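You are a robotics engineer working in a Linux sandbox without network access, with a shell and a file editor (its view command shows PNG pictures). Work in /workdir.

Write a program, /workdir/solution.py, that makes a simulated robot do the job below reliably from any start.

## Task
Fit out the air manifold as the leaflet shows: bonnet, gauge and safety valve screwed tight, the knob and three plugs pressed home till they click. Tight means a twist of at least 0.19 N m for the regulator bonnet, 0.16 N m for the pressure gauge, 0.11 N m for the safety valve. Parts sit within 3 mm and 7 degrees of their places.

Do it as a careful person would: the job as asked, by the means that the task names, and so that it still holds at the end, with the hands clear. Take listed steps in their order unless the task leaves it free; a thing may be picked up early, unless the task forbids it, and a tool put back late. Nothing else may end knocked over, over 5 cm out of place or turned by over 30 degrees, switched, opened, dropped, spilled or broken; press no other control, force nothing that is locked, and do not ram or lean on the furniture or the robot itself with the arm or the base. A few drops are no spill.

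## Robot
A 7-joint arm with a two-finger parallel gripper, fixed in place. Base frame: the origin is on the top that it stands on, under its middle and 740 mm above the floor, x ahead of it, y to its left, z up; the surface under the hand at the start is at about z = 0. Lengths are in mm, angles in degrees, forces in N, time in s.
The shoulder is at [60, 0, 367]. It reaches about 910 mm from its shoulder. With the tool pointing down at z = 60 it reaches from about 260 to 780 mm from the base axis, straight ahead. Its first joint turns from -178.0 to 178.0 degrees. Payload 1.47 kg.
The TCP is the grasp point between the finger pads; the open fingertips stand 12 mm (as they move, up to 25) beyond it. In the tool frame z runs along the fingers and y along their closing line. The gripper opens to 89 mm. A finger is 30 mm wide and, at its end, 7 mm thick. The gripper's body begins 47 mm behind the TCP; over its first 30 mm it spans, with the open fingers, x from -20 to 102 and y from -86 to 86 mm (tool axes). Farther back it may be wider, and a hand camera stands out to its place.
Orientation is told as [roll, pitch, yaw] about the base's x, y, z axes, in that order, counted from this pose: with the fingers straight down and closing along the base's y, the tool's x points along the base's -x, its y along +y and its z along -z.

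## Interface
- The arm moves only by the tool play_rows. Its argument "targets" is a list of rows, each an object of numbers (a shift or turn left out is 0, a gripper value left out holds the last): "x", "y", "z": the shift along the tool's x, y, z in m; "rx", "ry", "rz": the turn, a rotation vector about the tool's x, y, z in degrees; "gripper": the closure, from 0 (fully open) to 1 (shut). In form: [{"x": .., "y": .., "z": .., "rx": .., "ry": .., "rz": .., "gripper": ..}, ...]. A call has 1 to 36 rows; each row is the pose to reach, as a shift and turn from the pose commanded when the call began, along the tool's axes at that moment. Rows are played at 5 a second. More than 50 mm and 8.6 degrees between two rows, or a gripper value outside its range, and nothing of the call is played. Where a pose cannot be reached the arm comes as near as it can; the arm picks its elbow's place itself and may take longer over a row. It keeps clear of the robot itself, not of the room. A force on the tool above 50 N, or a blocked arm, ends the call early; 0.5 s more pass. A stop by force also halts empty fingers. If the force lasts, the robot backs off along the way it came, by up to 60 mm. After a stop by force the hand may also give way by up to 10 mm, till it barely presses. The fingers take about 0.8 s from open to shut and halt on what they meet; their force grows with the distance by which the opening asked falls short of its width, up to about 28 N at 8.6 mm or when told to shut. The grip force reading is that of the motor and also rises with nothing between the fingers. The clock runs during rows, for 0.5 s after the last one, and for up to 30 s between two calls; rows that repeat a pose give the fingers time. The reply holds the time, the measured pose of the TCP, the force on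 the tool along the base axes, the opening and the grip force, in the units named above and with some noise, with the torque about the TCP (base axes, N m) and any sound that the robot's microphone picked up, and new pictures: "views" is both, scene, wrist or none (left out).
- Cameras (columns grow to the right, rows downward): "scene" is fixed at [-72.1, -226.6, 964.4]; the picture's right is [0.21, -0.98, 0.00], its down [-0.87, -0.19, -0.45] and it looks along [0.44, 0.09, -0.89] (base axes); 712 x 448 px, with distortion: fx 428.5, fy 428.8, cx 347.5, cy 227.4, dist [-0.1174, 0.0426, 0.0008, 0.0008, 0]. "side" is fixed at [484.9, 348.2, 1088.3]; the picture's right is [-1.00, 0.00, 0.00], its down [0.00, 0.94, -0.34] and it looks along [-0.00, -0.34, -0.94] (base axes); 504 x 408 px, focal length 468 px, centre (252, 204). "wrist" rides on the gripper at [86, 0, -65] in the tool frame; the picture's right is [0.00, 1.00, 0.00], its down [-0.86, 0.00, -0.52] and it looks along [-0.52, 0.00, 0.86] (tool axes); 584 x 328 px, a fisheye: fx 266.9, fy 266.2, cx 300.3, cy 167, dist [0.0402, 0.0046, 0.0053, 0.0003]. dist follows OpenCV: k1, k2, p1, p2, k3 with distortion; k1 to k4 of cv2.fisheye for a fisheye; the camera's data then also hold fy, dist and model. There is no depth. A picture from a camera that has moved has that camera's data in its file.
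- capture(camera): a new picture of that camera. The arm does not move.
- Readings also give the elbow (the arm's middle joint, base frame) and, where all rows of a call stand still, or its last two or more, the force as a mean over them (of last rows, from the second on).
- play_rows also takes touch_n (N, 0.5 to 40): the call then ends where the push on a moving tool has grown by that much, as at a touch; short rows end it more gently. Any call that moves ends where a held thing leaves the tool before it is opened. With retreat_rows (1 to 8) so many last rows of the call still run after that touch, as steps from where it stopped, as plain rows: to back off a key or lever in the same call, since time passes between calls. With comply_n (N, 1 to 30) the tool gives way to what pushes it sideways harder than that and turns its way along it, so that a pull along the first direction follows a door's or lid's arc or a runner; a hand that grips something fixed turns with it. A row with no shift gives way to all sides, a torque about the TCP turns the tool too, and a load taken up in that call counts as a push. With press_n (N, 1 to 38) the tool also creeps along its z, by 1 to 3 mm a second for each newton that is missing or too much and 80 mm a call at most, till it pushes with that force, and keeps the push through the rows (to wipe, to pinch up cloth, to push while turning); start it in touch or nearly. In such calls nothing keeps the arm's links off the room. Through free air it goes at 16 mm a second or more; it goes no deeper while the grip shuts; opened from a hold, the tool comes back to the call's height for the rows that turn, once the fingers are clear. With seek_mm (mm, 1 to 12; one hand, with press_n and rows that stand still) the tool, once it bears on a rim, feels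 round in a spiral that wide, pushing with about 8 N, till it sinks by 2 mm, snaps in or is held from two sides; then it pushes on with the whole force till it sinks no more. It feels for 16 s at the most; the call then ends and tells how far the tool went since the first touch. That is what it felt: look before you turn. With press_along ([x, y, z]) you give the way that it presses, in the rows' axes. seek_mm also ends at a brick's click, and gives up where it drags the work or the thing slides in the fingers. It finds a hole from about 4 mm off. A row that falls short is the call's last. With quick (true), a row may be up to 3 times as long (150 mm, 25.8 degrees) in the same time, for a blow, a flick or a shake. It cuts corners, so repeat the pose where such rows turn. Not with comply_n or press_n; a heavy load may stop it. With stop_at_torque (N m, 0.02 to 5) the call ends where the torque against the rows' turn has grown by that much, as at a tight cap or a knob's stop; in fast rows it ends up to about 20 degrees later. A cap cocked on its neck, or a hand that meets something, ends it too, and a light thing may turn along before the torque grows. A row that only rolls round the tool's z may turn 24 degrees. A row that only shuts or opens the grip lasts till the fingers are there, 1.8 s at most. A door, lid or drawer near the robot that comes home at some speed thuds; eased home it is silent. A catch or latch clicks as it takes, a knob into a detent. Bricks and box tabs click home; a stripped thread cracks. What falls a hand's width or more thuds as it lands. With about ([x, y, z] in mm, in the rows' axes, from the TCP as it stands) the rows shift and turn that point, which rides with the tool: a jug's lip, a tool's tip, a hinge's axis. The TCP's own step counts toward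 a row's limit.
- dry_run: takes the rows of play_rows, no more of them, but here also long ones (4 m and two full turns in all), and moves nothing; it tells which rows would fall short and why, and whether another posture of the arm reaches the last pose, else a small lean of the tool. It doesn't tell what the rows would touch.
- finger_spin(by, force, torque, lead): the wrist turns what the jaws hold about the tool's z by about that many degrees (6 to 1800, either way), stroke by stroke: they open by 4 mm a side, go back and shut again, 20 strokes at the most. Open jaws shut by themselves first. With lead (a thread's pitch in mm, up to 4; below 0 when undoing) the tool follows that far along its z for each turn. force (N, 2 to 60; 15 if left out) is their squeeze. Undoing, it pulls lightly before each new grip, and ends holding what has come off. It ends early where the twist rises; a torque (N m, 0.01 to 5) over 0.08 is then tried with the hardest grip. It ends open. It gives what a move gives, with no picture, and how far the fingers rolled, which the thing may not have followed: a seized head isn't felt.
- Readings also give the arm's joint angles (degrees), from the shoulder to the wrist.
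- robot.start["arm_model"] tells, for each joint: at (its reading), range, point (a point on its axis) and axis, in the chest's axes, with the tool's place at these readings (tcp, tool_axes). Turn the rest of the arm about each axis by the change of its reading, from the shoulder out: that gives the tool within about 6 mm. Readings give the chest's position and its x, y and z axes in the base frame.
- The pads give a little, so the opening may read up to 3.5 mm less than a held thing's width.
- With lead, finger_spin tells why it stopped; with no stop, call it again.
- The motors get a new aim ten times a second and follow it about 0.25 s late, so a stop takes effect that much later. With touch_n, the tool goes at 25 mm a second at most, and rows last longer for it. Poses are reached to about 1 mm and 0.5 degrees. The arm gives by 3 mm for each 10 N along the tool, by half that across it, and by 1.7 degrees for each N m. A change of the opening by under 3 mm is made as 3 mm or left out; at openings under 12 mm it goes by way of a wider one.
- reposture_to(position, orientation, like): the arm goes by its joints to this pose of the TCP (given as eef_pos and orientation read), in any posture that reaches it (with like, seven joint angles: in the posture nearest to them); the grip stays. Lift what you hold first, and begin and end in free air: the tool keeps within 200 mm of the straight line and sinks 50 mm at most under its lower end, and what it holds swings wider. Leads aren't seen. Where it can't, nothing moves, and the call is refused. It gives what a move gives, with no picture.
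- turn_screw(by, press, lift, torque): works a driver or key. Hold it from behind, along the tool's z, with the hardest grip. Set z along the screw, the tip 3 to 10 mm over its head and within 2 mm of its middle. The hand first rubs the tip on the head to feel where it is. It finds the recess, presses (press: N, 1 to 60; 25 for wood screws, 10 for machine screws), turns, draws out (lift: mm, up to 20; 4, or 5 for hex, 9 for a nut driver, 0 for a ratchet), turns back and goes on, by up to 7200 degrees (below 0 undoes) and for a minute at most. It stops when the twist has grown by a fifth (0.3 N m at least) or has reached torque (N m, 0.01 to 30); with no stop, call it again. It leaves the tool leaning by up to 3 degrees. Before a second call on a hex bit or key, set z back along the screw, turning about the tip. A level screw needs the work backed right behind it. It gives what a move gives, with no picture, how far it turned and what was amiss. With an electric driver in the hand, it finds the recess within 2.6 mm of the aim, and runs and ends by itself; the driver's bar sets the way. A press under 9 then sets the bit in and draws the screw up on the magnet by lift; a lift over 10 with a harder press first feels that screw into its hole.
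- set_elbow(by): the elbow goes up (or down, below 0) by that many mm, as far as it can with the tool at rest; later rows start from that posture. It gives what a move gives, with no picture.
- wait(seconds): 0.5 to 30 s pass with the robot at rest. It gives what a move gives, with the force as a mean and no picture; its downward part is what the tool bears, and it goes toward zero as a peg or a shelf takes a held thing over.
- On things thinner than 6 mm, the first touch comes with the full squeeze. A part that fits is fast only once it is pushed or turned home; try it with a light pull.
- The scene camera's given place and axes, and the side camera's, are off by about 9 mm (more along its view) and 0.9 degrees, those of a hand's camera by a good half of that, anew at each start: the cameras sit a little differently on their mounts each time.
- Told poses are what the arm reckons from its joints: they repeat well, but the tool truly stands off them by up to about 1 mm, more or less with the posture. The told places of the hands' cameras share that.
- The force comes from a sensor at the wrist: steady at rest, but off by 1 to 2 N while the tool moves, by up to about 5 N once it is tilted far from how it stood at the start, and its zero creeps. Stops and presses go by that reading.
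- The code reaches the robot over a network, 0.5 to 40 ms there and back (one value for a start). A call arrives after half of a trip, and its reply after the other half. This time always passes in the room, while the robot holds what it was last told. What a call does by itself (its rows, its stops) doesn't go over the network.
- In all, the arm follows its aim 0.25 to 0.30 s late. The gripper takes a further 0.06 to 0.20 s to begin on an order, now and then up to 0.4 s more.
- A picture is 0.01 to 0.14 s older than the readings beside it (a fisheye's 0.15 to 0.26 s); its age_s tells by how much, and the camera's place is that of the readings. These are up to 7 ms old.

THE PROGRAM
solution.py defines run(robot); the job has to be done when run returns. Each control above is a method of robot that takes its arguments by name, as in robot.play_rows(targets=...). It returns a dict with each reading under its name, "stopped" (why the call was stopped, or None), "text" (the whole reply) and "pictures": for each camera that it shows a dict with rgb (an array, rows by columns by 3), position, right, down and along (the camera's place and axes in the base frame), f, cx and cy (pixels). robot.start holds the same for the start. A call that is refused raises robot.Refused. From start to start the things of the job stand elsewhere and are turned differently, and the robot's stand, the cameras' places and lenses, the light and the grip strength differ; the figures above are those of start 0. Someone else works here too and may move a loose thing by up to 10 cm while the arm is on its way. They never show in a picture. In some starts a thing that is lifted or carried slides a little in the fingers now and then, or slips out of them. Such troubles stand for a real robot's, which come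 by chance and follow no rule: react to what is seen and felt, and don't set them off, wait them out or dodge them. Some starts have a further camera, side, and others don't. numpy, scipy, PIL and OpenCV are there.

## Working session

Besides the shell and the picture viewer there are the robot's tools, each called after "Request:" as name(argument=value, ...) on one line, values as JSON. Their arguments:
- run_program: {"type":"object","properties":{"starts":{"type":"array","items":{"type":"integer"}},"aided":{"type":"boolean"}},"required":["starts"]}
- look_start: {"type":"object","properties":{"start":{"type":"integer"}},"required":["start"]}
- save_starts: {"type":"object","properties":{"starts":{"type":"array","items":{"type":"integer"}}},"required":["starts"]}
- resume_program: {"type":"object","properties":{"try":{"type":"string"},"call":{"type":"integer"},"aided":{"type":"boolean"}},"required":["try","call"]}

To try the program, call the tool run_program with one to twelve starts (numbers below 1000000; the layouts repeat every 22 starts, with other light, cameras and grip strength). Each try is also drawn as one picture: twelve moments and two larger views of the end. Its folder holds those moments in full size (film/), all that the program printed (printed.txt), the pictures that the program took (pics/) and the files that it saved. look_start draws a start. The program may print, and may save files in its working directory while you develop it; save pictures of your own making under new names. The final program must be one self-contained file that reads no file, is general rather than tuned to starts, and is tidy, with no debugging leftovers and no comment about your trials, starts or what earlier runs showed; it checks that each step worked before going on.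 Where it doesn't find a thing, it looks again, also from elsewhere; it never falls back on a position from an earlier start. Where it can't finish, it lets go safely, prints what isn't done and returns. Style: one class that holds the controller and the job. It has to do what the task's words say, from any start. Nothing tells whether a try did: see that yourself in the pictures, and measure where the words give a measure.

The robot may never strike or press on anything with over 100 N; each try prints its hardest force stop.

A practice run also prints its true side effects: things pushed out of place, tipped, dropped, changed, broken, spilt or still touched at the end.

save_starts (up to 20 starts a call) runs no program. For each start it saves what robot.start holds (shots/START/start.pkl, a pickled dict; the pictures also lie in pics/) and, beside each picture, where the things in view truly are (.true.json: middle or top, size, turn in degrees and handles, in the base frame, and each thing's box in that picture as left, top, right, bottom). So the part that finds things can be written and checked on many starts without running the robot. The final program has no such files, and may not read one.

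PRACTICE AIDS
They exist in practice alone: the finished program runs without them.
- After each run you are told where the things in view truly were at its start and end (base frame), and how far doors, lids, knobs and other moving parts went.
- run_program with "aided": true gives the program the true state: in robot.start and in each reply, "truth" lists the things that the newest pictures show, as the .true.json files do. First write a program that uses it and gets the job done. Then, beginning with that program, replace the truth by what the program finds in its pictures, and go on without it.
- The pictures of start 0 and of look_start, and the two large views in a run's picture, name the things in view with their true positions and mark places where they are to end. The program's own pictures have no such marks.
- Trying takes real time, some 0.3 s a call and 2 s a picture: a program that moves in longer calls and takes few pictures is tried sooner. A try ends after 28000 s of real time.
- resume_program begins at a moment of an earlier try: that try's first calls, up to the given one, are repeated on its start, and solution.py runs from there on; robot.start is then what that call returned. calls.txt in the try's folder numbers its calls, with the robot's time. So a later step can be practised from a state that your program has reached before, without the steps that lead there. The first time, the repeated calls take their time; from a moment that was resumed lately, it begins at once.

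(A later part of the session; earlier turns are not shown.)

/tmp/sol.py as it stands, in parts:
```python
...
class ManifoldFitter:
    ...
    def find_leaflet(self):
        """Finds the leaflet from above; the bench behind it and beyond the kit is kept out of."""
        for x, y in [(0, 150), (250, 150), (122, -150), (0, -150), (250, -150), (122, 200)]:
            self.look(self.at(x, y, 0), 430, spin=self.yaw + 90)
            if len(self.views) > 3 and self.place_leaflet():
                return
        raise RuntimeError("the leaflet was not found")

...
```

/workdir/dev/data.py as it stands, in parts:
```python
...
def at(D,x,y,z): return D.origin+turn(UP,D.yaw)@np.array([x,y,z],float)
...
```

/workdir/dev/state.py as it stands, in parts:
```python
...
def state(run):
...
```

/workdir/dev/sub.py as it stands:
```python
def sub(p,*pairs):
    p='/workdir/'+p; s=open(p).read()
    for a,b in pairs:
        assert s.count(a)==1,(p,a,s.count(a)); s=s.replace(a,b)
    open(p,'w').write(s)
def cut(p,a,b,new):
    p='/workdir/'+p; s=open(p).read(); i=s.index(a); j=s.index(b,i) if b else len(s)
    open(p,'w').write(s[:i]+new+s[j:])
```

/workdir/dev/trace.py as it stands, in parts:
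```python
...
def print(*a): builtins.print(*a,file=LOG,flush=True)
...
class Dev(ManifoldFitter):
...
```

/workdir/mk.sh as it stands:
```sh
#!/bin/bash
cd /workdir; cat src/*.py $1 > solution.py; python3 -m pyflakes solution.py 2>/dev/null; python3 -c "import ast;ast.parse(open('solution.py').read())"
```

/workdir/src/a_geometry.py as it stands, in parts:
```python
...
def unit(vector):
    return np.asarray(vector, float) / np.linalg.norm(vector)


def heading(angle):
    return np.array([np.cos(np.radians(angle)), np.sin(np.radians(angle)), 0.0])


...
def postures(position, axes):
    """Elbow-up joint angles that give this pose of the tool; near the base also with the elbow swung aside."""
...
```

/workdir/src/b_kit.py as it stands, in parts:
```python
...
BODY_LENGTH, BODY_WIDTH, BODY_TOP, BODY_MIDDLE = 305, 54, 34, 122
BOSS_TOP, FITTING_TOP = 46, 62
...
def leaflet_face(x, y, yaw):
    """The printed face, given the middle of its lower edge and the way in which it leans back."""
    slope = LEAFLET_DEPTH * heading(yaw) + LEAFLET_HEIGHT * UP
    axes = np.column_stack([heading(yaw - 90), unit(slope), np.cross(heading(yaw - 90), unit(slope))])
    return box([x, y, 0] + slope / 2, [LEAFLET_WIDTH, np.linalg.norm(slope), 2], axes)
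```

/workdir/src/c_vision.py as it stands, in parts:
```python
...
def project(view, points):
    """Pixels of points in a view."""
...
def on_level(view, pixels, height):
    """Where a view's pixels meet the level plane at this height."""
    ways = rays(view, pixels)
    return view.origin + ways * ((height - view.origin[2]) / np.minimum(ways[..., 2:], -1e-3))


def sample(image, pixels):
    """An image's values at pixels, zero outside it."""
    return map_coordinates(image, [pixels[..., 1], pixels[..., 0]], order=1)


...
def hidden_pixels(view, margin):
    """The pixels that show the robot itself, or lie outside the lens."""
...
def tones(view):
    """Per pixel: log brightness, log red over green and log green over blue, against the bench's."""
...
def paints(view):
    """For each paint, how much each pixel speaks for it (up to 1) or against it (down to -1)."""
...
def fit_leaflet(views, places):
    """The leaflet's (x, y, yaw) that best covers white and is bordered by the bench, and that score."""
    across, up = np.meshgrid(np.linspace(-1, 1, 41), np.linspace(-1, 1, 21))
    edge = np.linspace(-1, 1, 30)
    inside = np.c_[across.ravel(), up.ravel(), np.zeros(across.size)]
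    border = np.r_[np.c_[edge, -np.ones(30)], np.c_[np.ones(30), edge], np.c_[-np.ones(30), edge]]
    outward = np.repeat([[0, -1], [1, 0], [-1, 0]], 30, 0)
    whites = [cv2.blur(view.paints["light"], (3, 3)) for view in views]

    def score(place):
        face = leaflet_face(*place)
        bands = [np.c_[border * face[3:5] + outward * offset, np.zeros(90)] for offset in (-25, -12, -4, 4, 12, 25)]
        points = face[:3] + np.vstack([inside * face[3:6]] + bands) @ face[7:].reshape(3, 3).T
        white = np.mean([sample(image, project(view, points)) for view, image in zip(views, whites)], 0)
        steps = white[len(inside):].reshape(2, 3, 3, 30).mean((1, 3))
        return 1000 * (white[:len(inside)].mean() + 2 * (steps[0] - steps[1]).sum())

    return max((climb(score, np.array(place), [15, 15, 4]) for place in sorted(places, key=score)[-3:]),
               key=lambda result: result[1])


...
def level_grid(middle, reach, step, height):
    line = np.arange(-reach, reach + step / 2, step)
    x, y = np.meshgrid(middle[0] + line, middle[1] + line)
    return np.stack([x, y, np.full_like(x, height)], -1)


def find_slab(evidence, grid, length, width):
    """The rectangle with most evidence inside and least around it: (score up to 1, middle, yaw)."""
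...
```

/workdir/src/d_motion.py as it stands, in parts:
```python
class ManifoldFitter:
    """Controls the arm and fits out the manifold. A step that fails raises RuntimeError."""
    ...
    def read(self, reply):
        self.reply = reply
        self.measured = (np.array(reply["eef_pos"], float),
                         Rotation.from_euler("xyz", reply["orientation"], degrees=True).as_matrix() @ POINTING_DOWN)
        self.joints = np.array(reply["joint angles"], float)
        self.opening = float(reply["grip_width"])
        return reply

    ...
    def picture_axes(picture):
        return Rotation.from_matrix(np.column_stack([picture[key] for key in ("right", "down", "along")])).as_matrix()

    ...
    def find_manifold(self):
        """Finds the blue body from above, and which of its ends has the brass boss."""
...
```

Request:
run_program(starts=[1000,1001,1002,1003,1004,1005,1006,1007,1008,1009,1010,1011])

```text
start 1000: the program ran to its end; ended at 1302 s after 847 calls; force stops 0; side effects: none; picture: runs/040_start1000/film.png
truly, at the start (base frame, mm): valve poppet middle [770.0, 173.0, 18.0], turned -24.0 degrees; nylon piston middle [303.0, 235.0, 13.0], turned -63.0 degrees; coil spring middle [534.0, 434.0, 14.0], turned 112.0 degrees; spring seat middle [676.0, 363.0, 9.0], turned -12.0 degrees; regulator bonnet middle [784.0, 309.0, 21.0], turned -15.0 degrees; regulator knob middle [352.0, 138.0, 10.0], turned -82.0 degrees; pressure gauge middle [461.0, 356.0, 21.0], turned -174.0 degrees; safety valve middle [610.0, 227.0, 11.0], turned 154.0 degrees; blanking plug middle [397.0, -153.0, 9.0], turned 27.0 degrees; blanking plug middle [172.0, -92.0, 9.0], turned -107.0 degrees; blanking plug middle [213.0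, 43.0, 9.0], turned 164.0 degrees; drilled block middle [587.0, 120.0, 9.0], turned -135.0 degrees
truly, at the end (base frame, mm): valve poppet middle [484.0, 187.0, 40.0], turned -137.0 degrees; nylon piston middle [484.0, 187.0, 59.0], turned -138.0 degrees; coil spring middle [484.0, 187.0, 76.0], turned -68.0 degrees; spring seat middle [484.0, 187.0, 90.0], turned -132.0 degrees; regulator bonnet middle [484.0, 187.0, 76.0], turned -116.0 degrees; regulator knob middle [484.0, 187.0, 115.0], turned -126.0 degrees; pressure gauge middle [435.0, 138.0, 45.0], turned 102.0 degrees; safety valve middle [392.0, 95.0, 50.0], turned -44.0 degrees; blanking plug middle [333.0, 35.0, 66.0], turned 157.0 degrees; blanking plug middle [304.0, 7.0, 65.0], turned 153.0 degrees; blanking plug middle [361.0, 63.0, 65.0], turned -90.0 degrees; plug block middle [389.0, -78.0, 12.0], turned -135.0 degrees; leaflet middle [596.0, -185.0, 133.0], turned -138.0 degrees; drilled block middle [587.0, 120.0, 9.0], turned -135.0 degrees
Trying again: the fingers closed on 0.0 mm, which is not the plug.
Done: the manifold is fitted out.

start 1001: the program ran to its end; ended at 1209 s after 801 calls; force stops 0; side effects: none; picture: runs/040_start1001/film.png
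truly, at the start (base frame, mm): valve poppet middle [687.0, -206.0, 18.0], turned -79.0 degrees; nylon piston middle [661.0, -58.0, 13.0], turned -51.0 degrees; coil spring middle [469.0, 50.0, 14.0], turned -20.0 degrees; spring seat middle [709.0, -69.0, 9.0], turned -94.0 degrees; regulator bonnet middle [725.0, -398.0, 21.0], turned 140.0 degrees; regulator knob middle [434.0, -54.0, 10.0], turned 12.0 degrees; pressure gauge middle [765.0, -225.0, 21.0], turned 41.0 degrees; safety valve middle [233.0, -281.0, 11.0], turned -155.0 degrees; blanking plug middle [148.0, -174.0, 9.0], turned -63.0 degrees; blanking plug middle [561.0, -344.0, 9.0], turned 142.0 degrees; blanking plug middle [180.0, -227.0, 9.0], turned 103.0 degrees; plug block middle [363.0, -295.0, 12.0], turned -168.0 degrees; leaflet middle [431.0, -514.0, 133.0], turned 178.0 degrees; box of wood screws middle [-50.0, -560.0, 26.0], turned -174.0 degrees
truly, at the end (base frame, mm): valve poppet middle [575.0, -160.0, 40.0], turned -154.0 degrees; nylon piston middle [575.0, -160.0, 59.0], turned -81.0 degrees; spring seat middle [575.0, -160.0, 90.0], turned -154.0 degrees; regulator bonnet middle [575.0, -160.0, 76.0], turned 165.0 degrees; regulator knob middle [575.0, -160.0, 115.0], turned 27.0 degrees; pressure gauge middle [505.0, -160.0, 45.0], turned 16.0 degrees; safety valve middle [445.0, -160.0, 50.0], turned 107.0 degrees; blanking plug middle [320.0, -160.0, 65.0], turned 107.0 degrees; blanking plug middle [400.0, -160.0, 65.0], turned -84.0 degrees; blanking plug middle [360.0, -160.0, 65.0], turned 94.0 degrees; plug block middle [363.0, -295.0, 12.0], turned -168.0 degrees; drilled block middle [600.0, -280.0, 9.0], turned 180.0 degrees; leaflet middle [431.0, -514.0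, 133.0], turned 178.0 degrees
Done: the manifold is fitted out.

start 1002: the program ran to its end; ended at 1369 s after 909 calls; force stops 0; side effects: none; picture: runs/040_start1002/film.png
truly, at the start (base frame, mm): valve poppet middle [446.0, 413.0, 18.0], turned 71.0 degrees; nylon piston middle [687.0, 488.0, 13.0], turned -41.0 degrees; coil spring middle [788.0, 342.0, 14.0], turned 136.0 degrees; spring seat middle [362.0, 421.0, 9.0], turned 64.0 degrees; regulator bonnet middle [402.0, 500.0, 21.0], turned -85.0 degrees; regulator knob middle [175.0, 32.0, 10.0], turned -57.0 degrees; pressure gauge middle [608.0, 219.0, 21.0], turned -154.0 degrees; safety valve middle [441.0, 49.0, 11.0], turned -151.0 degrees; blanking plug middle [400.0, 383.0, 9.0], turned 136.0 degrees; blanking plug middle [276.0, 91.0, 9.0], turned 171.0 degrees; blanking plug middle [550.0, 308.0, 9.0], turned -21.0 degrees; plug block middle [444.0, 109.0, 12.0], turned -140.0 degrees; leaflet middle [701.0, 59.0, 133.0], turned -138.0 degrees; drilled block middle [617.0, 279.0, 9.0], turned -136.0 degrees
truly, at the end (base frame, mm): valve poppet middle [520.0, 364.0, 40.0], turned 176.0 degrees; nylon piston middle [520.0, 364.0, 59.0], turned 49.0 degrees; coil spring middle [520.0, 364.0, 76.0], turned 151.0 degrees; spring seat middle [520.0, 364.0, 90.0], turned -26.0 degrees; regulator bonnet middle [520.0, 364.0, 76.0], turned -25.0 degrees; regulator knob middle [520.0, 364.0, 115.0], turned -178.0 degrees; pressure gauge middle [470.0, 315.0, 45.0], turned -152.0 degrees; safety valve middle [428.0, 272.0, 50.0], turned -47.0 degrees; blanking plug middle [396.0, 240.0, 65.0], turned -26.0 degrees; blanking plug middle [368.0, 212.0, 65.0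], turned -46.0 degrees; blanking plug middle [340.0, 184.0, 65.0], turned 172.0 degrees; plug block middle [444.0, 109.0, 12.0], turned -140.0 degrees; drilled block middle [617.0, 279.0, 9.0], turned -136.0 degrees; leaflet middle [701.0, 59.0, 133.0], turned -138.0 degrees
Trying again: the fingers closed on 0.0 mm, which is not the plug.
Done: the manifold is fitted out.

start 1003: the program ran to its end; ended at 1171 s after 773 calls; force stops 0; side effects: none; picture: runs/040_start1003/film.png
truly, at the start (base frame, mm): valve poppet middle [706.0, -275.0, 18.0], turned -26.0 degrees; nylon piston middle [587.0, -149.0, 13.0], turned -2.0 degrees; coil spring middle [661.0, -214.0, 14.0], turned 92.0 degrees; spring seat middle [419.0, -120.0, 9.0], turned 0.0 degrees; regulator bonnet middle [811.0, -332.0, 21.0], turned -111.0 degrees; regulator knob middle [13.0, -208.0, 10.0], turned -146.0 degrees; pressure gauge middle [323.0, -111.0, 21.0], turned 32.0 degrees; safety valve middle [368.0, -288.0, 11.0], turned 103.0 degrees; blanking plug middle [164.0, -220.0, 9.0], turned -147.0 degrees; blanking plug middle [422.0, -388.0, 9.0], turned -131.0 degrees; blanking plug middle [214.0, -104.0, 9.0], turned -170.0 degrees; drilled block middle [550.0, -330.0, 9.0], turned 180.0 degrees; plug block middle [270.0, -330.0, 12.0], turned 180.0 degrees; leaflet middle [306.0, -530.0, 133.0], turned 179.0 degrees
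truly, at the end (base frame, mm): valve poppet middle [525.0, -210.0, 40.0], turned -87.0 degrees; nylon piston middle [526.0, -210.0, 59.0], turned 14.0 degrees; coil spring middle [526.0, -210.0, 76.0], turned 76.0 degrees; spring seat middle [525.0, -211.0, 90.0], turned 15.0 degrees; regulator bonnet middle [525.0, -210.0, 76.0], turned 58.0 degrees; regulator knob middle [525.0, -210.0, 115.0], turned -177.0 degrees; pressure gauge middle [455.0, -210.0, 45.0], turned -34.0 degrees; safety valve middle [395.0, -210.0, 50.0], turned -97.0 degrees; blanking plug middle [270.0, -210.0, 65.0], turned -120.0 degrees; blanking plug middle [350.0, -210.0, 65.0], turned -149.0 degrees; blanking plug middle [310.0, -210.0, 65.0], turned 65.0 degrees; plug block middle [270.0, -330.0, 12.0], turned 180.0 degrees; leaflet middle [306.0, -530.0, 133.0], turned 179.0 degrees; drilled block middle [550.0, -330.0, 9.0], turned 180.0 degrees
Done: the manifold is fitted out.

start 1004: the program ran to its end; ended at 1280 s after 830 calls; force stops 0; side effects: none; picture: runs/040_start1004/film.png
truly, at the start (base frame, mm): valve poppet middle [620.0, 380.0, 18.0], turned -103.0 degrees; nylon piston middle [677.0, 340.0, 13.0], turned -115.0 degrees; coil spring middle [680.0, 421.0, 14.0], turned 143.0 degrees; spring seat middle [592.0, 32.0, 9.0], turned 157.0 degrees; regulator bonnet middle [587.0, 453.0, 21.0], turned 85.0 degrees; regulator knob middle [350.0, 243.0, 10.0], turned -135.0 degrees; pressure gauge middle [553.0, 335.0, 21.0], turned 178.0 degrees; safety valve middle [561.0, -1.0, 11.0], turned -142.0 degrees; blanking plug middle [328.0, 47.0, 9.0], turned 56.0 degrees; blanking plug middle [499.0, -172.0, 9.0], turned -157.0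 degrees; blanking plug middle [410.0, 32.0, 9.0], turned -25.0 degrees
truly, at the end (base frame, mm): valve poppet middle [590.0, 294.0, 40.0], turned -134.0 degrees; nylon piston middle [591.0, 294.0, 59.0], turned 126.0 degrees; coil spring middle [591.0, 294.0, 76.0], turned -158.0 degrees; spring seat middle [591.0, 293.0, 90.0], turned -68.0 degrees; regulator bonnet middle [590.0, 293.0, 76.0], turned -50.0 degrees; regulator knob middle [590.0, 293.0, 115.0], turned 150.0 degrees; pressure gauge middle [541.0, 244.0, 45.0], turned -54.0 degrees; safety valve middle [499.0, 201.0, 50.0], turned -46.0 degrees; blanking plug middle [467.0, 170.0, 65.0], turned -46.0 degrees; blanking plug middle [410.0, 113.0, 65.0], turned -41.0 degrees; blanking plug middle [439.0, 141.0, 65.0], turned -32.0 degrees; plug block middle [495.0, 28.0, 12.0], turned -135.0 degrees; drilled block middle [693.0, 226.0, 9.0], turned -135.0 degrees; leaflet middle [767.0, -6.0, 133.0], turned -139.0 degrees
Done: the manifold is fitted out.

start 1005: the program ran to its end; ended at 1244 s after 813 calls; force stops 0; side effects: none; picture: runs/040_start1005/film.png
truly, at the start (base frame, mm): valve poppet middle [495.0, 229.0, 18.0], turned -77.0 degrees; nylon piston middle [518.0, 270.0, 13.0], turned 120.0 degrees; coil spring middle [561.0, 352.0, 14.0], turned 126.0 degrees; spring seat middle [473.0, 335.0, 9.0], turned -8.0 degrees; regulator bonnet middle [728.0, 345.0, 21.0], turned -106.0 degrees; regulator knob middle [189.0, 32.0, 10.0], turned 14.0 degrees; pressure gauge middle [382.0, 14.0, 21.0], turned 137.0 degrees; safety valve middle [487.0, 125.0, 11.0], turned 29.0 degrees; blanking plug middle [547.0, 3.0, 9.0], turned -29.0 degrees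; blanking plug middle [296.0, -85.0, 9.0], turned 54.0 degrees; blanking plug middle [372.0, -174.0, 9.0], turned 99.0 degrees; leaflet middle [583.0, -166.0, 133.0], turned -134.0 degrees; drilled block middle [552.0, 85.0, 9.0], turned -135.0 degrees; plug block middle [354.0, -113.0, 12.0], turned -135.0 degrees
truly, at the end (base frame, mm): valve poppet middle [449.0, 152.0, 40.0], turned -167.0 degrees; nylon piston middle [449.0, 152.0, 59.0], turned -15.0 degrees; coil spring middle [449.0, 152.0, 76.0], turned 7.0 degrees; spring seat middle [449.0, 152.0, 90.0], turned -173.0 degrees; regulator bonnet middle [449.0, 152.0, 76.0], turned 87.0 degrees; regulator knob middle [449.0, 152.0, 115.0], turned 149.0 degrees; pressure gauge middle [400.0, 102.0, 45.0], turned 69.0 degrees; safety valve middle [357.0, 60.0, 50.0], turned 72.0 degrees; blanking plug middle [269.0, -28.0, 65.0], turned -43.0 degrees; blanking plug middle [325.0, 28.0, 65.0], turned 90.0 degrees; blanking plug middle [297.0, 0.0, 65.0], turned -95.0 degrees; plug block middle [354.0, -113.0, 12.0], turned -135.0 degrees; leaflet middle [583.0, -166.0, 133.0], turned -134.0 degrees; drilled block middle [552.0, 85.0, 9.0], turned -135.0 degrees
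Done: the manifold is fitted out.

start 1006: the program ran to its end; ended at 34 s after 24 calls; force stops 0; side effects: none; picture: runs/040_start1006/film.png
truly, at the start (base frame, mm): valve poppet middle [723.0, 328.0, 18.0], turned 87.0 degrees; nylon piston middle [561.0, 565.0, 13.0], turned -109.0 degrees; coil spring middle [560.0, 398.0, 14.0], turned -106.0 degrees; spring seat middle [340.0, 166.0, 9.0], turned 76.0 degrees; regulator bonnet middle [280.0, 431.0, 21.0], turned 28.0 degrees; regulator knob middle [437.0, 279.0, 10.0], turned -63.0 degrees; pressure gauge middle [453.0, 540.0, 21.0], turned 132.0 degrees; safety valve middle [390.0, 365.0, 11.0], turned 38.0 degrees; blanking plug middle [361.0, 212.0, 9.0], turned 6.0 degrees; blanking plug middle [229.0, 99.0, 9.0], turned -120.0 degrees; blanking plug middle [361.0, 9.0, 9.0], turned 122.0 degrees; plug block middle [389.0, 134.0, 12.0], turned -135.0 degrees
truly, at the end (base frame, mm): valve poppet middle [723.0, 328.0, 18.0], turned 87.0 degrees; nylon piston middle [561.0, 565.0, 13.0], turned -109.0 degrees; coil spring middle [560.0, 398.0, 14.0], turned -106.0 degrees; spring seat middle [340.0, 166.0, 9.0], turned 76.0 degrees; regulator bonnet middle [280.0, 431.0, 21.0], turned 28.0 degrees; regulator knob middle [437.0, 279.0, 10.0], turned -63.0 degrees; pressure gauge middle [453.0, 540.0, 21.0], turned 132.0 degrees; safety valve middle [390.0, 365.0, 11.0], turned 38.0 degrees; blanking plug middle [361.0, 212.0, 9.0], turned 6.0 degrees; blanking plug middle [229.0, 99.0, 9.0], turned -120.0 degrees; blanking plug middle [361.0, 9.0, 9.0], turned 122.0 degrees
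Not done: poppet, piston, spring, seat, bonnet, knob, gauge, valve, plug, plug, plug (the leaflet was not found).

start 1007: the program ran to its end; ended at 1348 s after 888 calls; force stops 0; side effects: none; picture: runs/040_start1007/film.png
truly, at the start (base frame, mm): valve poppet middle [264.0, 235.0, 18.0], turned 98.0 degrees; nylon piston middle [345.0, 603.0, 13.0], turned -32.0 degrees; coil spring middle [126.0, 413.0, 14.0], turned 91.0 degrees; spring seat middle [237.0, 567.0, 9.0], turned -52.0 degrees; regulator bonnet middle [225.0, 761.0, 21.0], turned 135.0 degrees; regulator knob middle [154.0, -73.0, 10.0], turned -132.0 degrees; pressure gauge middle [265.0, 396.0, 21.0], turned -166.0 degrees; safety valve middle [268.0, 52.0, 11.0], turned -96.0 degrees; blanking plug middle [322.0, -44.0, 9.0], turned -121.0 degrees; blanking plug middle [137.0, 232.0, 9.0], turned -129.0 degrees; blanking plug middle [391.0, 161.0, 9.0], turned -18.0 degrees; leaflet middle [545.0, 348.0, 133.0], turned -86.0 degrees; plug block middle [330.0, 170.0, 12.0], turned -90.0 degrees; drilled block middle [330.0, 450.0, 9.0], turned -90.0 degrees
truly, at the end (base frame, mm): valve poppet middle [210.0, 425.0, 40.0], turned 120.0 degrees; nylon piston middle [210.0, 426.0, 59.0], turned -107.0 degrees; coil spring middle [210.0, 426.0, 76.0], turned 76.0 degrees; spring seat middle [210.0, 426.0, 90.0], turned -52.0 degrees; regulator bonnet middle [210.0, 425.0, 76.0], turned 105.0 degrees; regulator knob middle [210.0, 425.0, 115.0], turned 48.0 degrees; pressure gauge middle [210.0, 355.0, 45.0], turned 125.0 degrees; safety valve middle [210.0, 295.0, 50.0], turned 167.0 degrees; blanking plug middle [210.0, 250.0, 65.0], turned 157.0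 degrees; blanking plug middle [210.0, 210.0, 65.0], turned 26.0 degrees; blanking plug middle [210.0, 170.0, 65.0], turned -44.0 degrees; plug block middle [330.0, 170.0, 12.0], turned -90.0 degrees; drilled block middle [330.0, 450.0, 9.0], turned -90.0 degrees; leaflet middle [545.0, 348.0, 133.0], turned -86.0 degrees
Trying again: the held thing left the tool; the commanded pose is now the measured one.
Trying again: the held thing left the tool; the commanded pose is now the measured one.
Trying again: something is in the way on the bench.
Done: the manifold is fitted out.

start 1008: the program ran to its end; ended at 1193 s after 790 calls; force stops 0; side effects: none; picture: runs/040_start1008/film.png
truly, at the start (base frame, mm): valve poppet middle [523.0, 175.0, 18.0], turned -105.0 degrees; nylon piston middle [524.0, 537.0, 13.0], turned 32.0 degrees; coil spring middle [683.0, 342.0, 14.0], turned 12.0 degrees; spring seat middle [722.0, 474.0, 9.0], turned 8.0 degrees; regulator bonnet middle [385.0, 511.0, 21.0], turned 119.0 degrees; regulator knob middle [204.0, 229.0, 10.0], turned 11.0 degrees; pressure gauge middle [572.0, 385.0, 21.0], turned -119.0 degrees; safety valve middle [297.0, 10.0, 11.0], turned -117.0 degrees; blanking plug middle [277.0, 122.0, 9.0], turned -133.0 degrees; blanking plug middle [310.0, 286.0, 9.0], turned -115.0 degrees; blanking plug middle [321.0, 399.0, 9.0], turned -173.0 degrees; plug block middle [389.0, 134.0, 12.0], turned -135.0 degrees; leaflet middle [648.0, 89.0, 133.0], turned -138.0 degrees; drilled block middle [587.0, 332.0, 9.0], turned -135.0 degrees
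truly, at the end (base frame, mm): valve poppet middle [485.0, 399.0, 40.0], turned 135.0 degrees; nylon piston middle [485.0, 400.0, 59.0], turned -148.0 degrees; coil spring middle [485.0, 400.0, 76.0], turned -63.0 degrees; spring seat middle [485.0, 400.0, 90.0], turned -52.0 degrees; regulator bonnet middle [484.0, 399.0, 76.0], turned 96.0 degrees; regulator knob middle [484.0, 399.0, 115.0], turned -108.0 degrees; pressure gauge middle [435.0, 350.0, 45.0], turned 127.0 degrees; safety valve middle [393.0, 308.0, 50.0], turned 126.0 degrees; blanking plug middle [333.0, 247.0, 65.0], turned -30.0 degrees; blanking plug middle [304.0, 219.0, 65.0], turned -41.0 degrees; blanking plug middle [361.0, 276.0, 65.0], turned -73.0 degrees; plug block middle [389.0, 134.0, 12.0], turned -135.0 degrees; drilled block middle [587.0, 332.0, 9.0], turned -135.0 degrees; leaflet middle [648.0, 89.0, 133.0], turned -138.0 degrees
Done: the manifold is fitted out.

start 1009: the program ran to its end; ended at 1964 s after 1333 calls; force stops 0; side effects: none; picture: runs/040_start1009/film.png
truly, at the start (base frame, mm): valve poppet middle [513.0, 479.0, 18.0], turned 176.0 degrees; nylon piston middle [540.0, 558.0, 13.0], turned 111.0 degrees; coil spring middle [736.0, 369.0, 14.0], turned -164.0 degrees; spring seat middle [753.0, 422.0, 9.0], turned 29.0 degrees; regulator bonnet middle [396.0, 495.0, 21.0], turned 153.0 degrees; regulator knob middle [335.0, 387.0, 10.0], turned -95.0 degrees; pressure gauge middle [457.0, 380.0, 21.0], turned -98.0 degrees; safety valve middle [479.0, 147.0, 11.0], turned -151.0 degrees; blanking plug middle [308.0, -30.0, 9.0], turned -96.0 degrees; blanking plug middle [492.0, 222.0, 9.0], turned -53.0 degrees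; blanking plug middle [344.0, 312.0, 9.0], turned 153.0 degrees; plug block middle [384.0, 112.0, 12.0], turned -133.0 degrees; drilled block middle [622.0, 297.0, 9.0], turned -135.0 degrees
truly, at the end (base frame, mm): valve poppet middle [520.0, 364.0, 40.0], turned 85.0 degrees; nylon piston middle [520.0, 364.0, 59.0], turned -37.0 degrees; coil spring middle [521.0, 364.0, 76.0], turned 165.0 degrees; spring seat middle [521.0, 364.0, 90.0], turned 81.0 degrees; regulator bonnet middle [520.0, 364.0, 76.0], turned -112.0 degrees; regulator knob middle [520.0, 364.0, 115.0], turned 175.0 degrees; pressure gauge middle [470.0, 315.0, 45.0], turned 152.0 degrees; safety valve middle [428.0, 272.0, 50.0], turned 93.0 degrees; blanking plug middle [340.0, 184.0, 65.0], turned -45.0 degrees; blanking plug middle [396.0, 240.0, 65.0], turned 33.0 degrees; blanking plug middle [368.0, 212.0, 65.0], turned -79.0 degrees; plug block middle [384.0, 112.0, 12.0], turned -133.0 degrees; drilled block middle [622.0, 297.0, 9.0], turned -135.0 degrees; leaflet middle [710.0, 98.0, 133.0], turned -133.0 degrees
Trying again: stopped in row 6: the held thing left the tool; the commanded pose is now the measured one.
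Trying again: the held thing left the tool; the commanded pose is now the measured one.
Trying again: the seat has moved.
Trying again: the bonnet does not go in.
Trying again: the bonnet was not in its place.
Trying again: stopped in row 6: the held thing left the tool; the commanded pose is now the measured one.
Trying again: the fingers met something beside the valve.
Trying again: the fingers met something beside the valve.
Trying again: the fingers met something beside the valve.
Trying again: the fingers met something beside the valve.
Done: the manifold is fitted out.

start 1010: the program ran to its end; ended at 1347 s after 905 calls; force stops 0; side effects: none; picture: runs/040_start1010/film.png
truly, at the start (base frame, mm): valve poppet middle [619.0, 381.0, 18.0], turned 7.0 degrees; nylon piston middle [484.0, 387.0, 13.0], turned -117.0 degrees; coil spring middle [706.0, 329.0, 14.0], turned -172.0 degrees; spring seat middle [617.0, 278.0, 9.0], turned 123.0 degrees; regulator bonnet middle [370.0, 481.0, 21.0], turned 144.0 degrees; regulator knob middle [221.0, 245.0, 10.0], turned 68.0 degrees; pressure gauge middle [265.0, 454.0, 21.0], turned 51.0 degrees; safety valve middle [215.0, 60.0, 11.0], turned 123.0 degrees; blanking plug middle [399.0, 184.0, 9.0], turned -38.0 degrees; blanking plug middle [402.0, 79.0, 9.0], turned -8.0 degrees; blanking plug middle [85.0, 282.0, 9.0], turned 104.0 degrees; drilled block middle [516.0, 262.0, 9.0], turned -135.0 degrees; plug block middle [309.0, 28.0, 12.0], turned -129.0 degrees
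truly, at the end (base frame, mm): valve poppet middle [414.0, 329.0, 40.0], turned 7.0 degrees; nylon piston middle [414.0, 329.0, 59.0], turned -162.0 degrees; coil spring middle [414.0, 329.0, 76.0], turned 39.0 degrees; spring seat middle [415.0, 329.0, 90.0], turned 63.0 degrees; regulator bonnet middle [414.0, 329.0, 76.0], turned 10.0 degrees; regulator knob middle [414.0, 329.0, 115.0], turned 84.0 degrees; pressure gauge middle [364.0, 279.0, 45.0], turned -60.0 degrees; safety valve middle [322.0, 237.0, 50.0], turned 148.0 degrees; blanking plug middle [290.0, 205.0, 65.0], turned 1.0 degrees; blanking plug middle [262.0, 177.0, 65.0], turned 139.0 degrees; blanking plug middle [233.0, 149.0, 65.0], turned 113.0 degrees; plug block middle [309.0, 28.0, 12.0], turned -129.0 degrees; drilled block middle [516.0, 262.0, 9.0], turned -135.0 degrees; leaflet middle [608.0, 76.0, 133.0], turned -138.0 degrees
Trying again: the fingers closed on 0.0 mm, which is not the spring.
Trying again: the held thing left the tool; the commanded pose is now the measured one.
Done: the manifold is fitted out.

start 1011: the program ran to its end; ended at 1479 s after 957 calls; force stops 0; side effects: none; picture: runs/040_start1011/film.png
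truly, at the start (base frame, mm): valve poppet middle [268.0, 255.0, 18.0], turned 56.0 degrees; nylon piston middle [749.0, 343.0, 13.0], turned -155.0 degrees; coil spring middle [591.0, 344.0, 14.0], turned -172.0 degrees; spring seat middle [522.0, 296.0, 9.0], turned -122.0 degrees; regulator bonnet middle [217.0, 287.0, 21.0], turned -147.0 degrees; regulator knob middle [250.0, 197.0, 10.0], turned 12.0 degrees; pressure gauge middle [369.0, 361.0, 21.0], turned 176.0 degrees; safety valve middle [618.0, 246.0, 11.0], turned 102.0 degrees; blanking plug middle [439.0, 192.0, 9.0], turned -172.0 degrees; blanking plug middle [303.0, 84.0, 9.0], turned -160.0 degrees; blanking plug middle [405.0, 33.0, 27.0], turned 122.0 degrees; drilled block middle [516.0, 191.0, 9.0], turned -135.0 degrees
truly, at the end (base frame, mm): valve poppet middle [414.0, 258.0, 40.0], turned 56.0 degrees; nylon piston middle [414.0, 258.0, 59.0], turned 116.0 degrees; coil spring middle [414.0, 259.0, 76.0], turned 54.0 degrees; spring seat middle [415.0, 259.0, 90.0], turned 164.0 degrees; regulator bonnet middle [414.0, 258.0, 76.0], turned -9.0 degrees; regulator knob middle [414.0, 258.0, 115.0], turned -93.0 degrees; pressure gauge middle [364.0, 209.0, 45.0], turned -180.0 degrees; safety valve middle [322.0, 166.0, 50.0], turned -7.0 degrees; blanking plug middle [290.0, 134.0, 65.0], turned 120.0 degrees; blanking plug middle [262.0, 106.0, 65.0], turned 105.0 degrees; blanking plug middle [233.0, 78.0, 65.0], turned -132.0 degrees; plug block middle [341.0, -27.0, 12.0], turned -138.0 degrees; drilled block middle [516.0, 191.0, 9.0], turned -135.0 degrees; leaflet middle [594.0, -44.0, 133.0], turned -142.0 degrees
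Trying again: the fingers closed on 0.0 mm, which is not the seat.
Trying again: the plug was not found.
Trying again: the plug was not found.
Trying again: no grip fits the plug.
Done: the manifold is fitted out.
```

```bash
cd /workdir; cp solution.py /tmp/sol_040.py; ls runs/040_start1006 runs/040_start1006/pics; cat runs/040_start1006/calls.txt | tr '\n' ';'; python3 - <<'E'
import cv2,glob,numpy as np
F=sorted(glob.glob('/workdir/runs/040_start1006/pics/*wrist.png')); T=[cv2.resize(cv2.imread(f),(438,246)) for f in F]
while len(T)%3: T.append(T[0]*0)
cv2.imwrite('/tmp/o.png',np.vstack([np.hstack(T[i:i+3]) for i in range(0,len(T),3)]))
E
```

```text
runs/040_start1006:
calls.txt
film
film.png
pics
printed.txt
solution.py

runs/040_start1006/pics:
000_scene.json
000_scene.png
000_side.json
000_side.png
000_wrist.json
000_wrist.png
005_wrist.json
005_wrist.png
008_wrist.json
008_wrist.png
012_wrist.json
012_wrist.png
015_wrist.json
015_wrist.png
019_wrist.json
019_wrist.png
023_wrist.json
023_wrist.png
028_wrist.json
028_wrist.png
1 1.9 s play_rows;2 4.2 s reposture_to;3 5.2 s wait;4 5.2 s capture;5 8.4 s reposture_to;6 9.4 s wait;7 9.4 s capture;8 11.6 s reposture_to;9 12.6 s wait;10 12.6 s capture;11 15.2 s reposture_to;12 16.2 s wait;13 16.2 s capture;14 19.2 s reposture_to;15 20.3 s wait;16 20.3 s capture;17 24.4 s reposture_to;18 25.4 s wait;19 25.4 s capture;20 28.4 s reposture_to;21 29.8 s reposture_to;22 30.8 s wait;23 30.8 s capture;24 34.5 s play_rows;
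```

View /tmp/o.png

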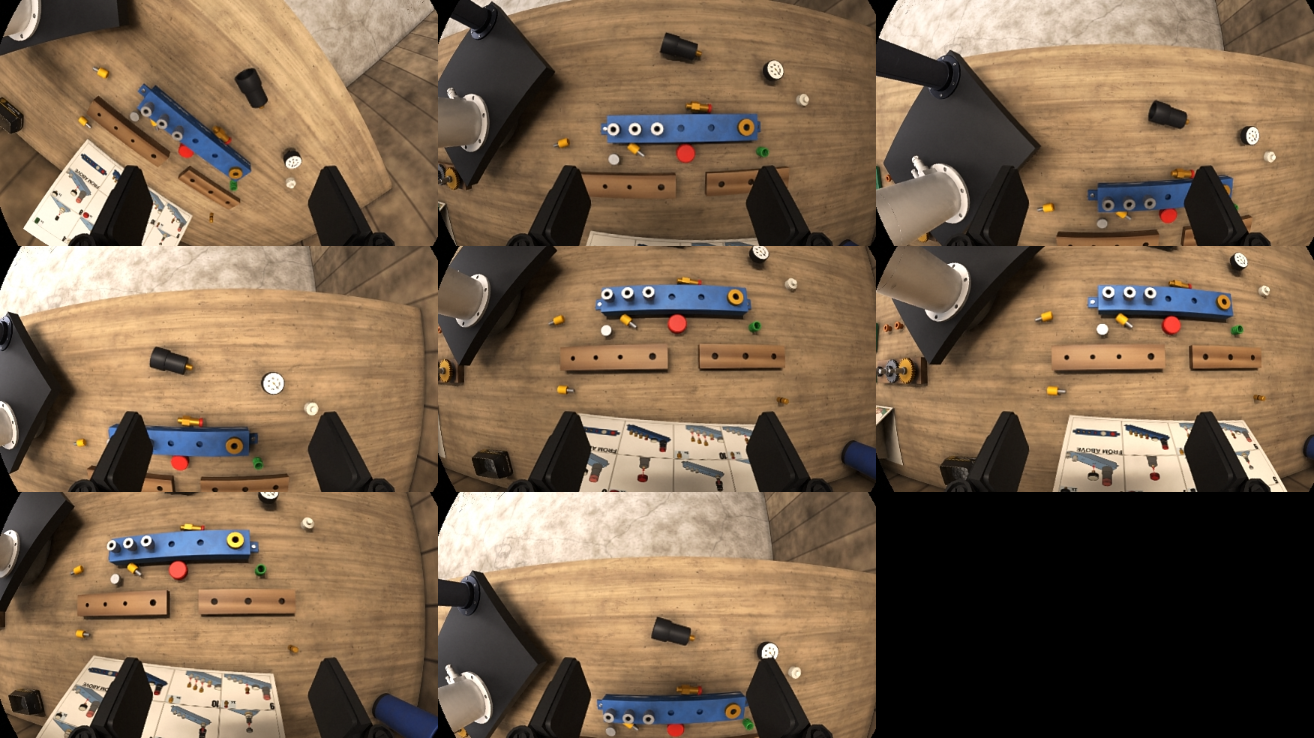

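```bash
cd /workdir; cat runs/040_start1006/pics/015_wrist.json | tr -d ' \n' | cut -c1-700; echo; cat dev/data.py | head -40; cat > /tmp/c1.py <<'E'
import sys,json,glob; sys.path.insert(0,'/workdir/dev')
from fake import *
def load(run,n=9):
    F=sorted(glob.glob(f'/workdir/runs/{run}/pics/*wrist.json'))[:n]; V=[]
    mount=np.column_stack([[0,1,0],unit([-0.86,0,-0.52]),unit([-0.52,0,0.86])])
    for p in F:
        j=json.load(open(p)); j['rgb']=cv2.imread(p[:-4]+'png')[...,::-1]
        axes=ManifoldFitter.picture_axes(j); T=axes@mount.T; pos=np.array(j['position'])-T@[86,0,-65]
        q=postures(pos,T); q=min(q,key=ManifoldFitter.strain) if q else np.array([0,0,0,90,0,90,0.])
        v=Record(rgb=j['rgb'],origin=np.array(j['position'],float),axes=axes,focal=np.array([j['f'],j['fy']]),centre=np.array([j['cx'],j['cy']]),dist=j['dist'],fisheye=True,tool=(pos,T),joints=q,opening=89.)
        v.hidden=hidden_pixels(v,22); v.paints=paints(v); V.append(v)
    return V
if __name__=='__main__':
    V=load('040_start1006')
    f=ManifoldFitter.__new__(ManifoldFitter); f.origin=np.array([485,399,0.]); f.yaw=-135.
    places=[(*f.at(x,side*y,0)[:2],f.yaw+side*90+skew) for side in (1,-1) for x in range(-100,401,25) for y in range(200,281,20) for skew in (-10,-5,0,5,10)]
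    for n in range(4,9):
        pl,sc=fit_leaflet(V[:n],places); print(n,leaflet_face(*pl)[:3].round(),round(pl[2]),round(sc))
    T=[np.hstack([cv2.resize(v.rgb,(292,164)),np.dstack([cv2.resize(((v.paints['light']+1)*127).astype(np.uint8),(292,164))]*3)]) for v in V]
    cv2.imwrite('/tmp/o.png',np.vstack([np.hstack(T[i:i+2]) for i in range(0,8,2)])[...,::-1])
E
python3 /tmp/c1.py
```

```text
{"position":[484.0,193.6,430.1],"right":[0.7186,0.6954,0.0009],"down":[0.6954,-0.7186,0.0036],"along":[0.003,-0.0019,-1.0],"f":266.9,"cx":300.3,"cy":167.0,"fy":266.2,"dist":[0.0402,0.0046,0.0053,0.0003],"model":"fisheye","age_s":0.229}

import sys,glob,pickle,time; sys.path.insert(0,'/workdir')
import numpy as np
np.set_printoptions(precision=2,suppress=True,linewidth=200)
import glob as _g
SRC=''.join(open(f).read() for f in sorted(_g.glob('/workdir/src/*.py')))
open('/tmp/sol.py','w').write(SRC); sys.path.insert(0,'/tmp')
from sol import *
FILES={int(f.split('start')[1].split('/')[0]):f for f in glob.glob('/workdir/runs/01[456]_start*/data.pkl')}
STARTS=sorted(FILES,key=lambda s:s%22)
def dataset(S,tags=None):
    D=Record(**pickle.load(open(FILES[S],'rb'))); D.views=[Record(**v) for v in D.views]
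    if tags: D.views=[v for v in D.views if tags(v.tag)]
    for v in D.views: v.hidden=hidden_pixels(v,4); v.paints=paints(v)
    for t in D.truth: t['kind']=t['name'].split()[-1]; t['c']=np.array(t['centre'])
    return D
def at(D,x,y,z): return D.origin+turn(UP,D.yaw)@np.array([x,y,z],float)
def rectify(v,c,half,k,img=None):
    g=level_grid(c,half,1/k,c[2])[::-1]; uv=project(v,g).astype(np.float32)
    return cv2.remap(v.rgb[...,::-1].copy() if img is None else img,uv[...,0],uv[...,1],cv2.INTER_LINEAR)
def sheet(ims,n,f='/tmp/o.png'):
    ims=list(ims)
    while len(ims)%n: ims.append(ims[0]*0)
    cv2.imwrite(f,np.vstack([np.hstack(ims[i:i+n]) for i in range(0,len(ims),n)]))

PC=dict(yellow=(0,220,255),red=(0,0,255),green=(0,200,0),blue=(255,0,0),light=(255,255,255),dark=(255,0,255),brown=(0,90,160))
def paintpic(v):
    im=np.zeros(v.rgb.shape,np.float32)
    for k,c in PC.items(): im+=np.clip(v.paints[k],0,1)[...,None]*c
    im[v.hidden]=60
    return im.clip(0,255).astype(np.uint8)
4 [634.  44. 133.] -50 1887
5 [632.  47. 133.] -50 1870
6 [633.  49. 133.] -50 2142
7 [632.  49. 133.] -50 2298
8 [632.  49. 133.] -50 2010
```

View /tmp/o.png

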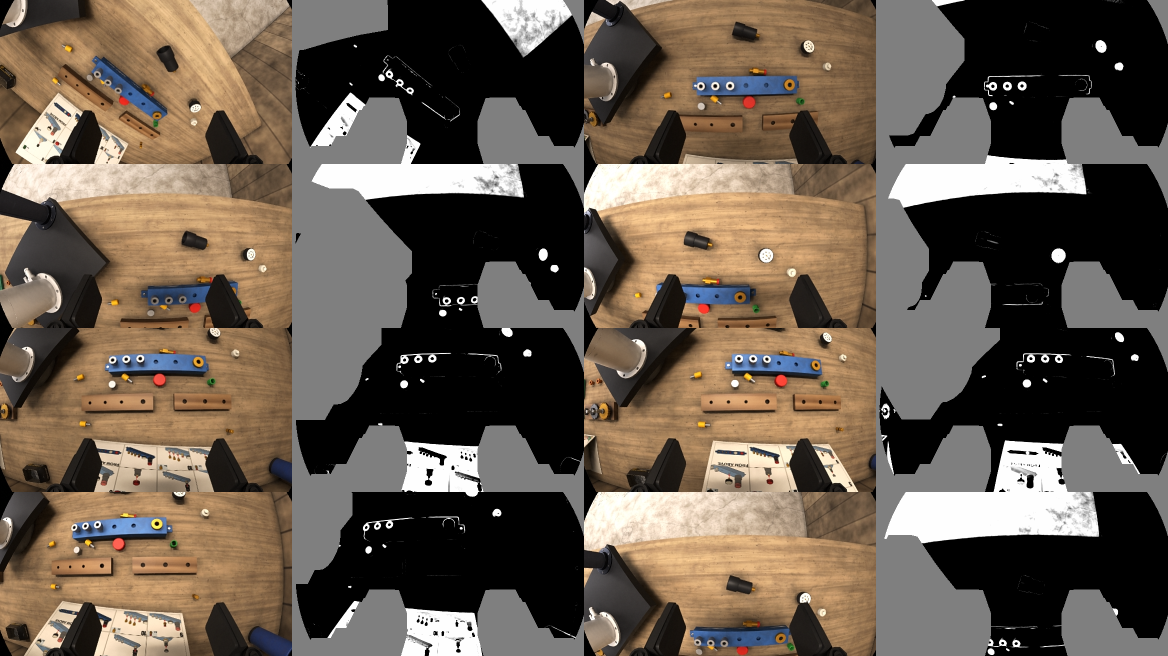

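```bash
cd /workdir; python3 - <<'E'
import sys; sys.path.insert(0,'dev')
from sub import *
sub('src/c_vision.py',
('''    whites = [cv2.blur(view.paints["light"], (3, 3)) for view in views]
''','''    images = [(cv2.blur(view.paints["light"], (3, 3)), (~view.hidden).astype(np.float32)) for view in views]
'''),
('''        white = np.mean([sample(image, project(view, points)) for view, image in zip(views, whites)], 0)
''','''        pixels = [project(view, points) for view in views]
        white, shown = np.sum([[sample(image, at) for image in pair] for pair, at in zip(images, pixels)], 0)
        white /= shown + 0.5
'''))
E
cat > /tmp/c2.py <<'E'
import sys,glob,pickle; sys.path.insert(0,'/workdir/dev'); sys.path.insert(0,'/tmp')
from c1 import *
from multiprocessing import Pool
def best(f,V,side):
    places=[(*f.at(x,side*y,0)[:2],f.yaw+side*90+skew) for x in range(-100,401,25) for y in range(200,281,20) for skew in (-10,-5,0,5,10)]
    return fit_leaflet(V,places)
def one(d):
    f=ManifoldFitter.__new__(ManifoldFitter)
    if '1006' in d:
        f.origin=np.array([485,399,0.]); f.yaw=-135.; f.side=1; V=load('040_start1006')[1:]; ref=np.array([632,49,133.])
    else:
        vars(f).update(pickle.load(open(d+'/state.pkl','rb'))); ref=f.leaflet[0][:3]
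        n=int([l for l in open(d+'/log.txt') if 'find_leaflet' in l][0].split()[0].split('-')[1])
        V=[]; o=open(d+'/views.pkl','rb')
        while True:
            v=Record(**pickle.load(o))
            if v.call>n: break
            v.hidden=hidden_pixels(v,22); v.paints=paints(v); V.append(v)
    out=f'{d[-12:]} side {f.side:.0f} n {len(V)}'
    for k in sorted({min(3,len(V)),len(V)}):
        p,s=best(f,V[:k],f.side); q,w=best(f,V[:k],-f.side)
        out+=f' | {k}: true {s:.0f} err {np.linalg.norm(leaflet_face(*p)[:3]-ref):.0f} false {w:.0f}'
    return out
D=['runs/040_start1006']; seen=set()
for d in sorted(glob.glob('runs/03[0-4]_*')+glob.glob('runs/02[6-9]_*'),reverse=True):
    L=int(d.split('start')[1])%22
    try:
        if L not in seen and 'find_leaflet() ->' in open(d+'/log.txt').read(): seen.add(L); D.append(d)
    except OSError: pass
with Pool(2) as p:
    for r in p.imap(one,D): print(r,flush=True)
E
time python3 /tmp/c2.py
```

```text
40_start1006 side 1 n 7 | 3: true 1608 err 18 false 3522 | 7: true 4425 err 5 false 3991
/034_start93 side 1 n 4 | 3: true 4861 err 0 false 660 | 4: true 4861 err 0 false 843
/034_start91 side 1 n 4 | 3: true 5219 err 0 false 1143 | 4: true 5219 err 0 false 3279
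/034_start86 side 1 n 4 | 3: true 5489 err 0 false 550 | 4: true 5489 err 0 false 1432
/034_start85 side 1 n 4 | 3: true 4682 err 0 false 1271 | 4: true 4682 err 0 false 2868
/034_start84 side 1 n 4 | 3: true 4225 err 0 false 1258 | 4: true 4225 err 0 false 3202
/034_start83 side 1 n 4 | 3: true 4871 err 1 false 1252 | 4: true 4871 err 1 false 2509
/034_start82 side 1 n 4 | 3: true 5212 err 1 false 1291 | 4: true 5212 err 1 false 2916
/034_start81 side 1 n 4 | 3: true 4814 err 1 false 1046 | 4: true 4814 err 1 false 1980
/034_start80 side 1 n 4 | 3: true 5966 err 1 false 936 | 4: true 5966 err 1 false 1994
/034_start78 side 1 n 4 | 3: true 4792 err 1 false 2217 | 4: true 4792 err 1 false 3491
/034_start77 side 1 n 4 | 3: true 4773 err 2 false 2567 | 4: true 4773 err 2 false 3542
/034_start76 side 1 n 4 | 3: true 6190 err 0 false 805 | 4: true 6190 err 0 false 1495
/033_start75 side 1 n 4 | 3: true 4995 err 0 false 1249 | 4: true 4995 err 0 false 3157
/033_start74 side 1 n 4 | 3: true 5324 err 2 false 995 | 4: true 5324 err 2 false 2016
/033_start73 side 1 n 4 | 3: true 5031 err 0 false 883 | 4: true 5031 err 0 false 2098
/033_start72 side 1 n 4 | 3: true 4991 err 0 false 1088 | 4: true 4991 err 0 false 2014
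/033_start70 side 1 n 4 | 3: true 4842 err 0 false 1273 | 4: true 4842 err 0 false 1495
/033_start68 side 1 n 4 | 3: true 6429 err 0 false 926 | 4: true 6429 err 0 false 1535
/033_start67 side 1 n 4 | 3: true 4927 err 0 false 988 | 4: true 4927 err 0 false 426
/033_start66 side 1 n 4 | 3: true 5492 err 0 false 1434 | 4: true 5492 err 0 false 3411
/033_start65 side 1 n 4 | 3: true 4595 err 3 false 878 | 4: true 4595 err 3 false 2558
/033_start57 side 1 n 4 | 3: true 5727 err 1 false 927 | 4: true 5728 err 1 false 2268
real	0m31.885s
user	1m1.327s
sys	0m0.256s
```

```bash
cd /workdir; cat > /tmp/c3.py <<'E'
import sys; sys.path.insert(0,'/tmp')
from c1 import *
V=load('040_start1006')
for v in V: print(v.origin, on_level(v,v.centre,0).round())
v=V[1]; middle=on_level(v,v.centre,0)
grid = level_grid(middle, 330, 3.0, BODY_TOP - 6)
score, middle, yaw = find_slab(sample(v.paints["blue"], project(v, grid)), grid, BODY_LENGTH, BODY_WIDTH); print(score,middle,yaw)
ends = [level_grid(middle + BODY_MIDDLE * heading(yaw + end), 15, 2.0, BOSS_TOP) for end in (180, 0)]
T=tones(v)
print([np.percentile(sample(T[..., 2], project(v, e)), [20,50,80]) for e in ends])
im=cv2.resize(v.rgb.copy(),None,fx=2,fy=2)
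for e in ends:
    for p in project(v,e[[0,0,-1,-1],[0,-1,0,-1]]): cv2.circle(im,tuple(np.int32(p*2)),2,(255,0,255),-1)
t=np.dstack([cv2.resize((T[...,2]*100+128).clip(0,255).astype(np.uint8),None,fx=2,fy=2)]*3)
cv2.imwrite('/tmp/o.png',np.vstack([im[200:460],t[200:460]])[...,::-1])
E
python3 /tmp/c3.py
```

```text
[125.4 378.1 401.2] [368. 378.   0.]
[365.2 292.5 429.7] [365. 293.   0.]
[189.7 324.4 429.5] [190. 323.   0.]
[369.3 498.5 430.1] [370. 497.   0.]
[484.  193.6 430.1] [485. 193.   0.]
[397.2 108.7 429.5] [398. 108.   0.]
[577.2 280.6 429.6] [577. 282.   0.]
[241.6 444.1 429.7] [242. 443.   0.]
0.6891302466392517 [406.52 325.58   0.  ] 46.0
[array([-0.7 , -0.68, -0.27]), array([-0.63,  0.47,  0.83])]
```

View /tmp/o.png

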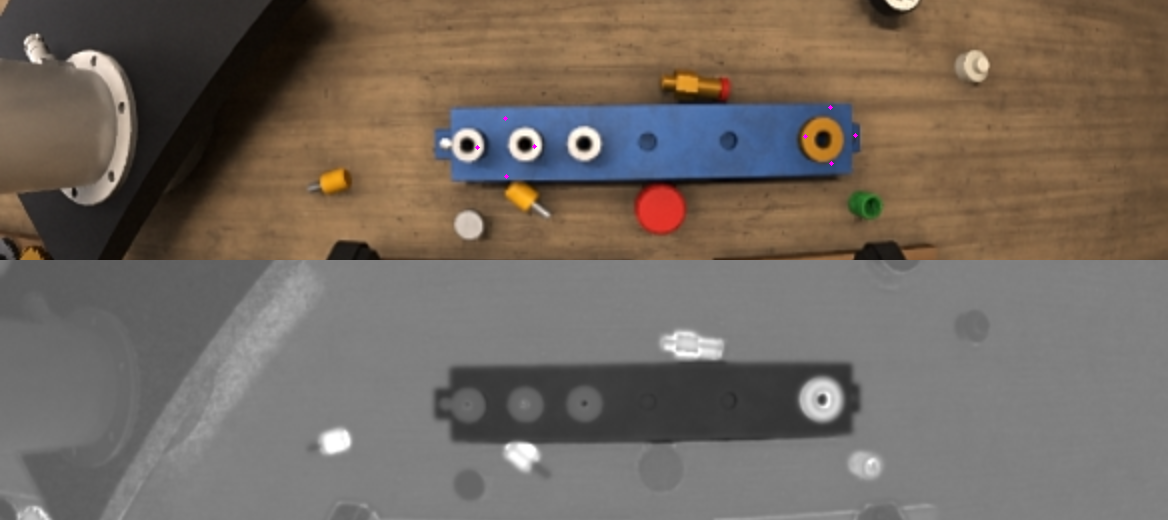

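```bash
cd /workdir; cat > dev/x5.py <<'E'

_fs=find_slab
def find_slab(*a):
    r=_fs(*a); print('slab',r); return r
def _run(s):
    s.find_manifold(); print('origin',s.origin,s.yaw); s.find_leaflet()
Dev.run=_run
E
./mk.sh "dev/trace.py dev/x5.py"
```

```text
(no output)
```

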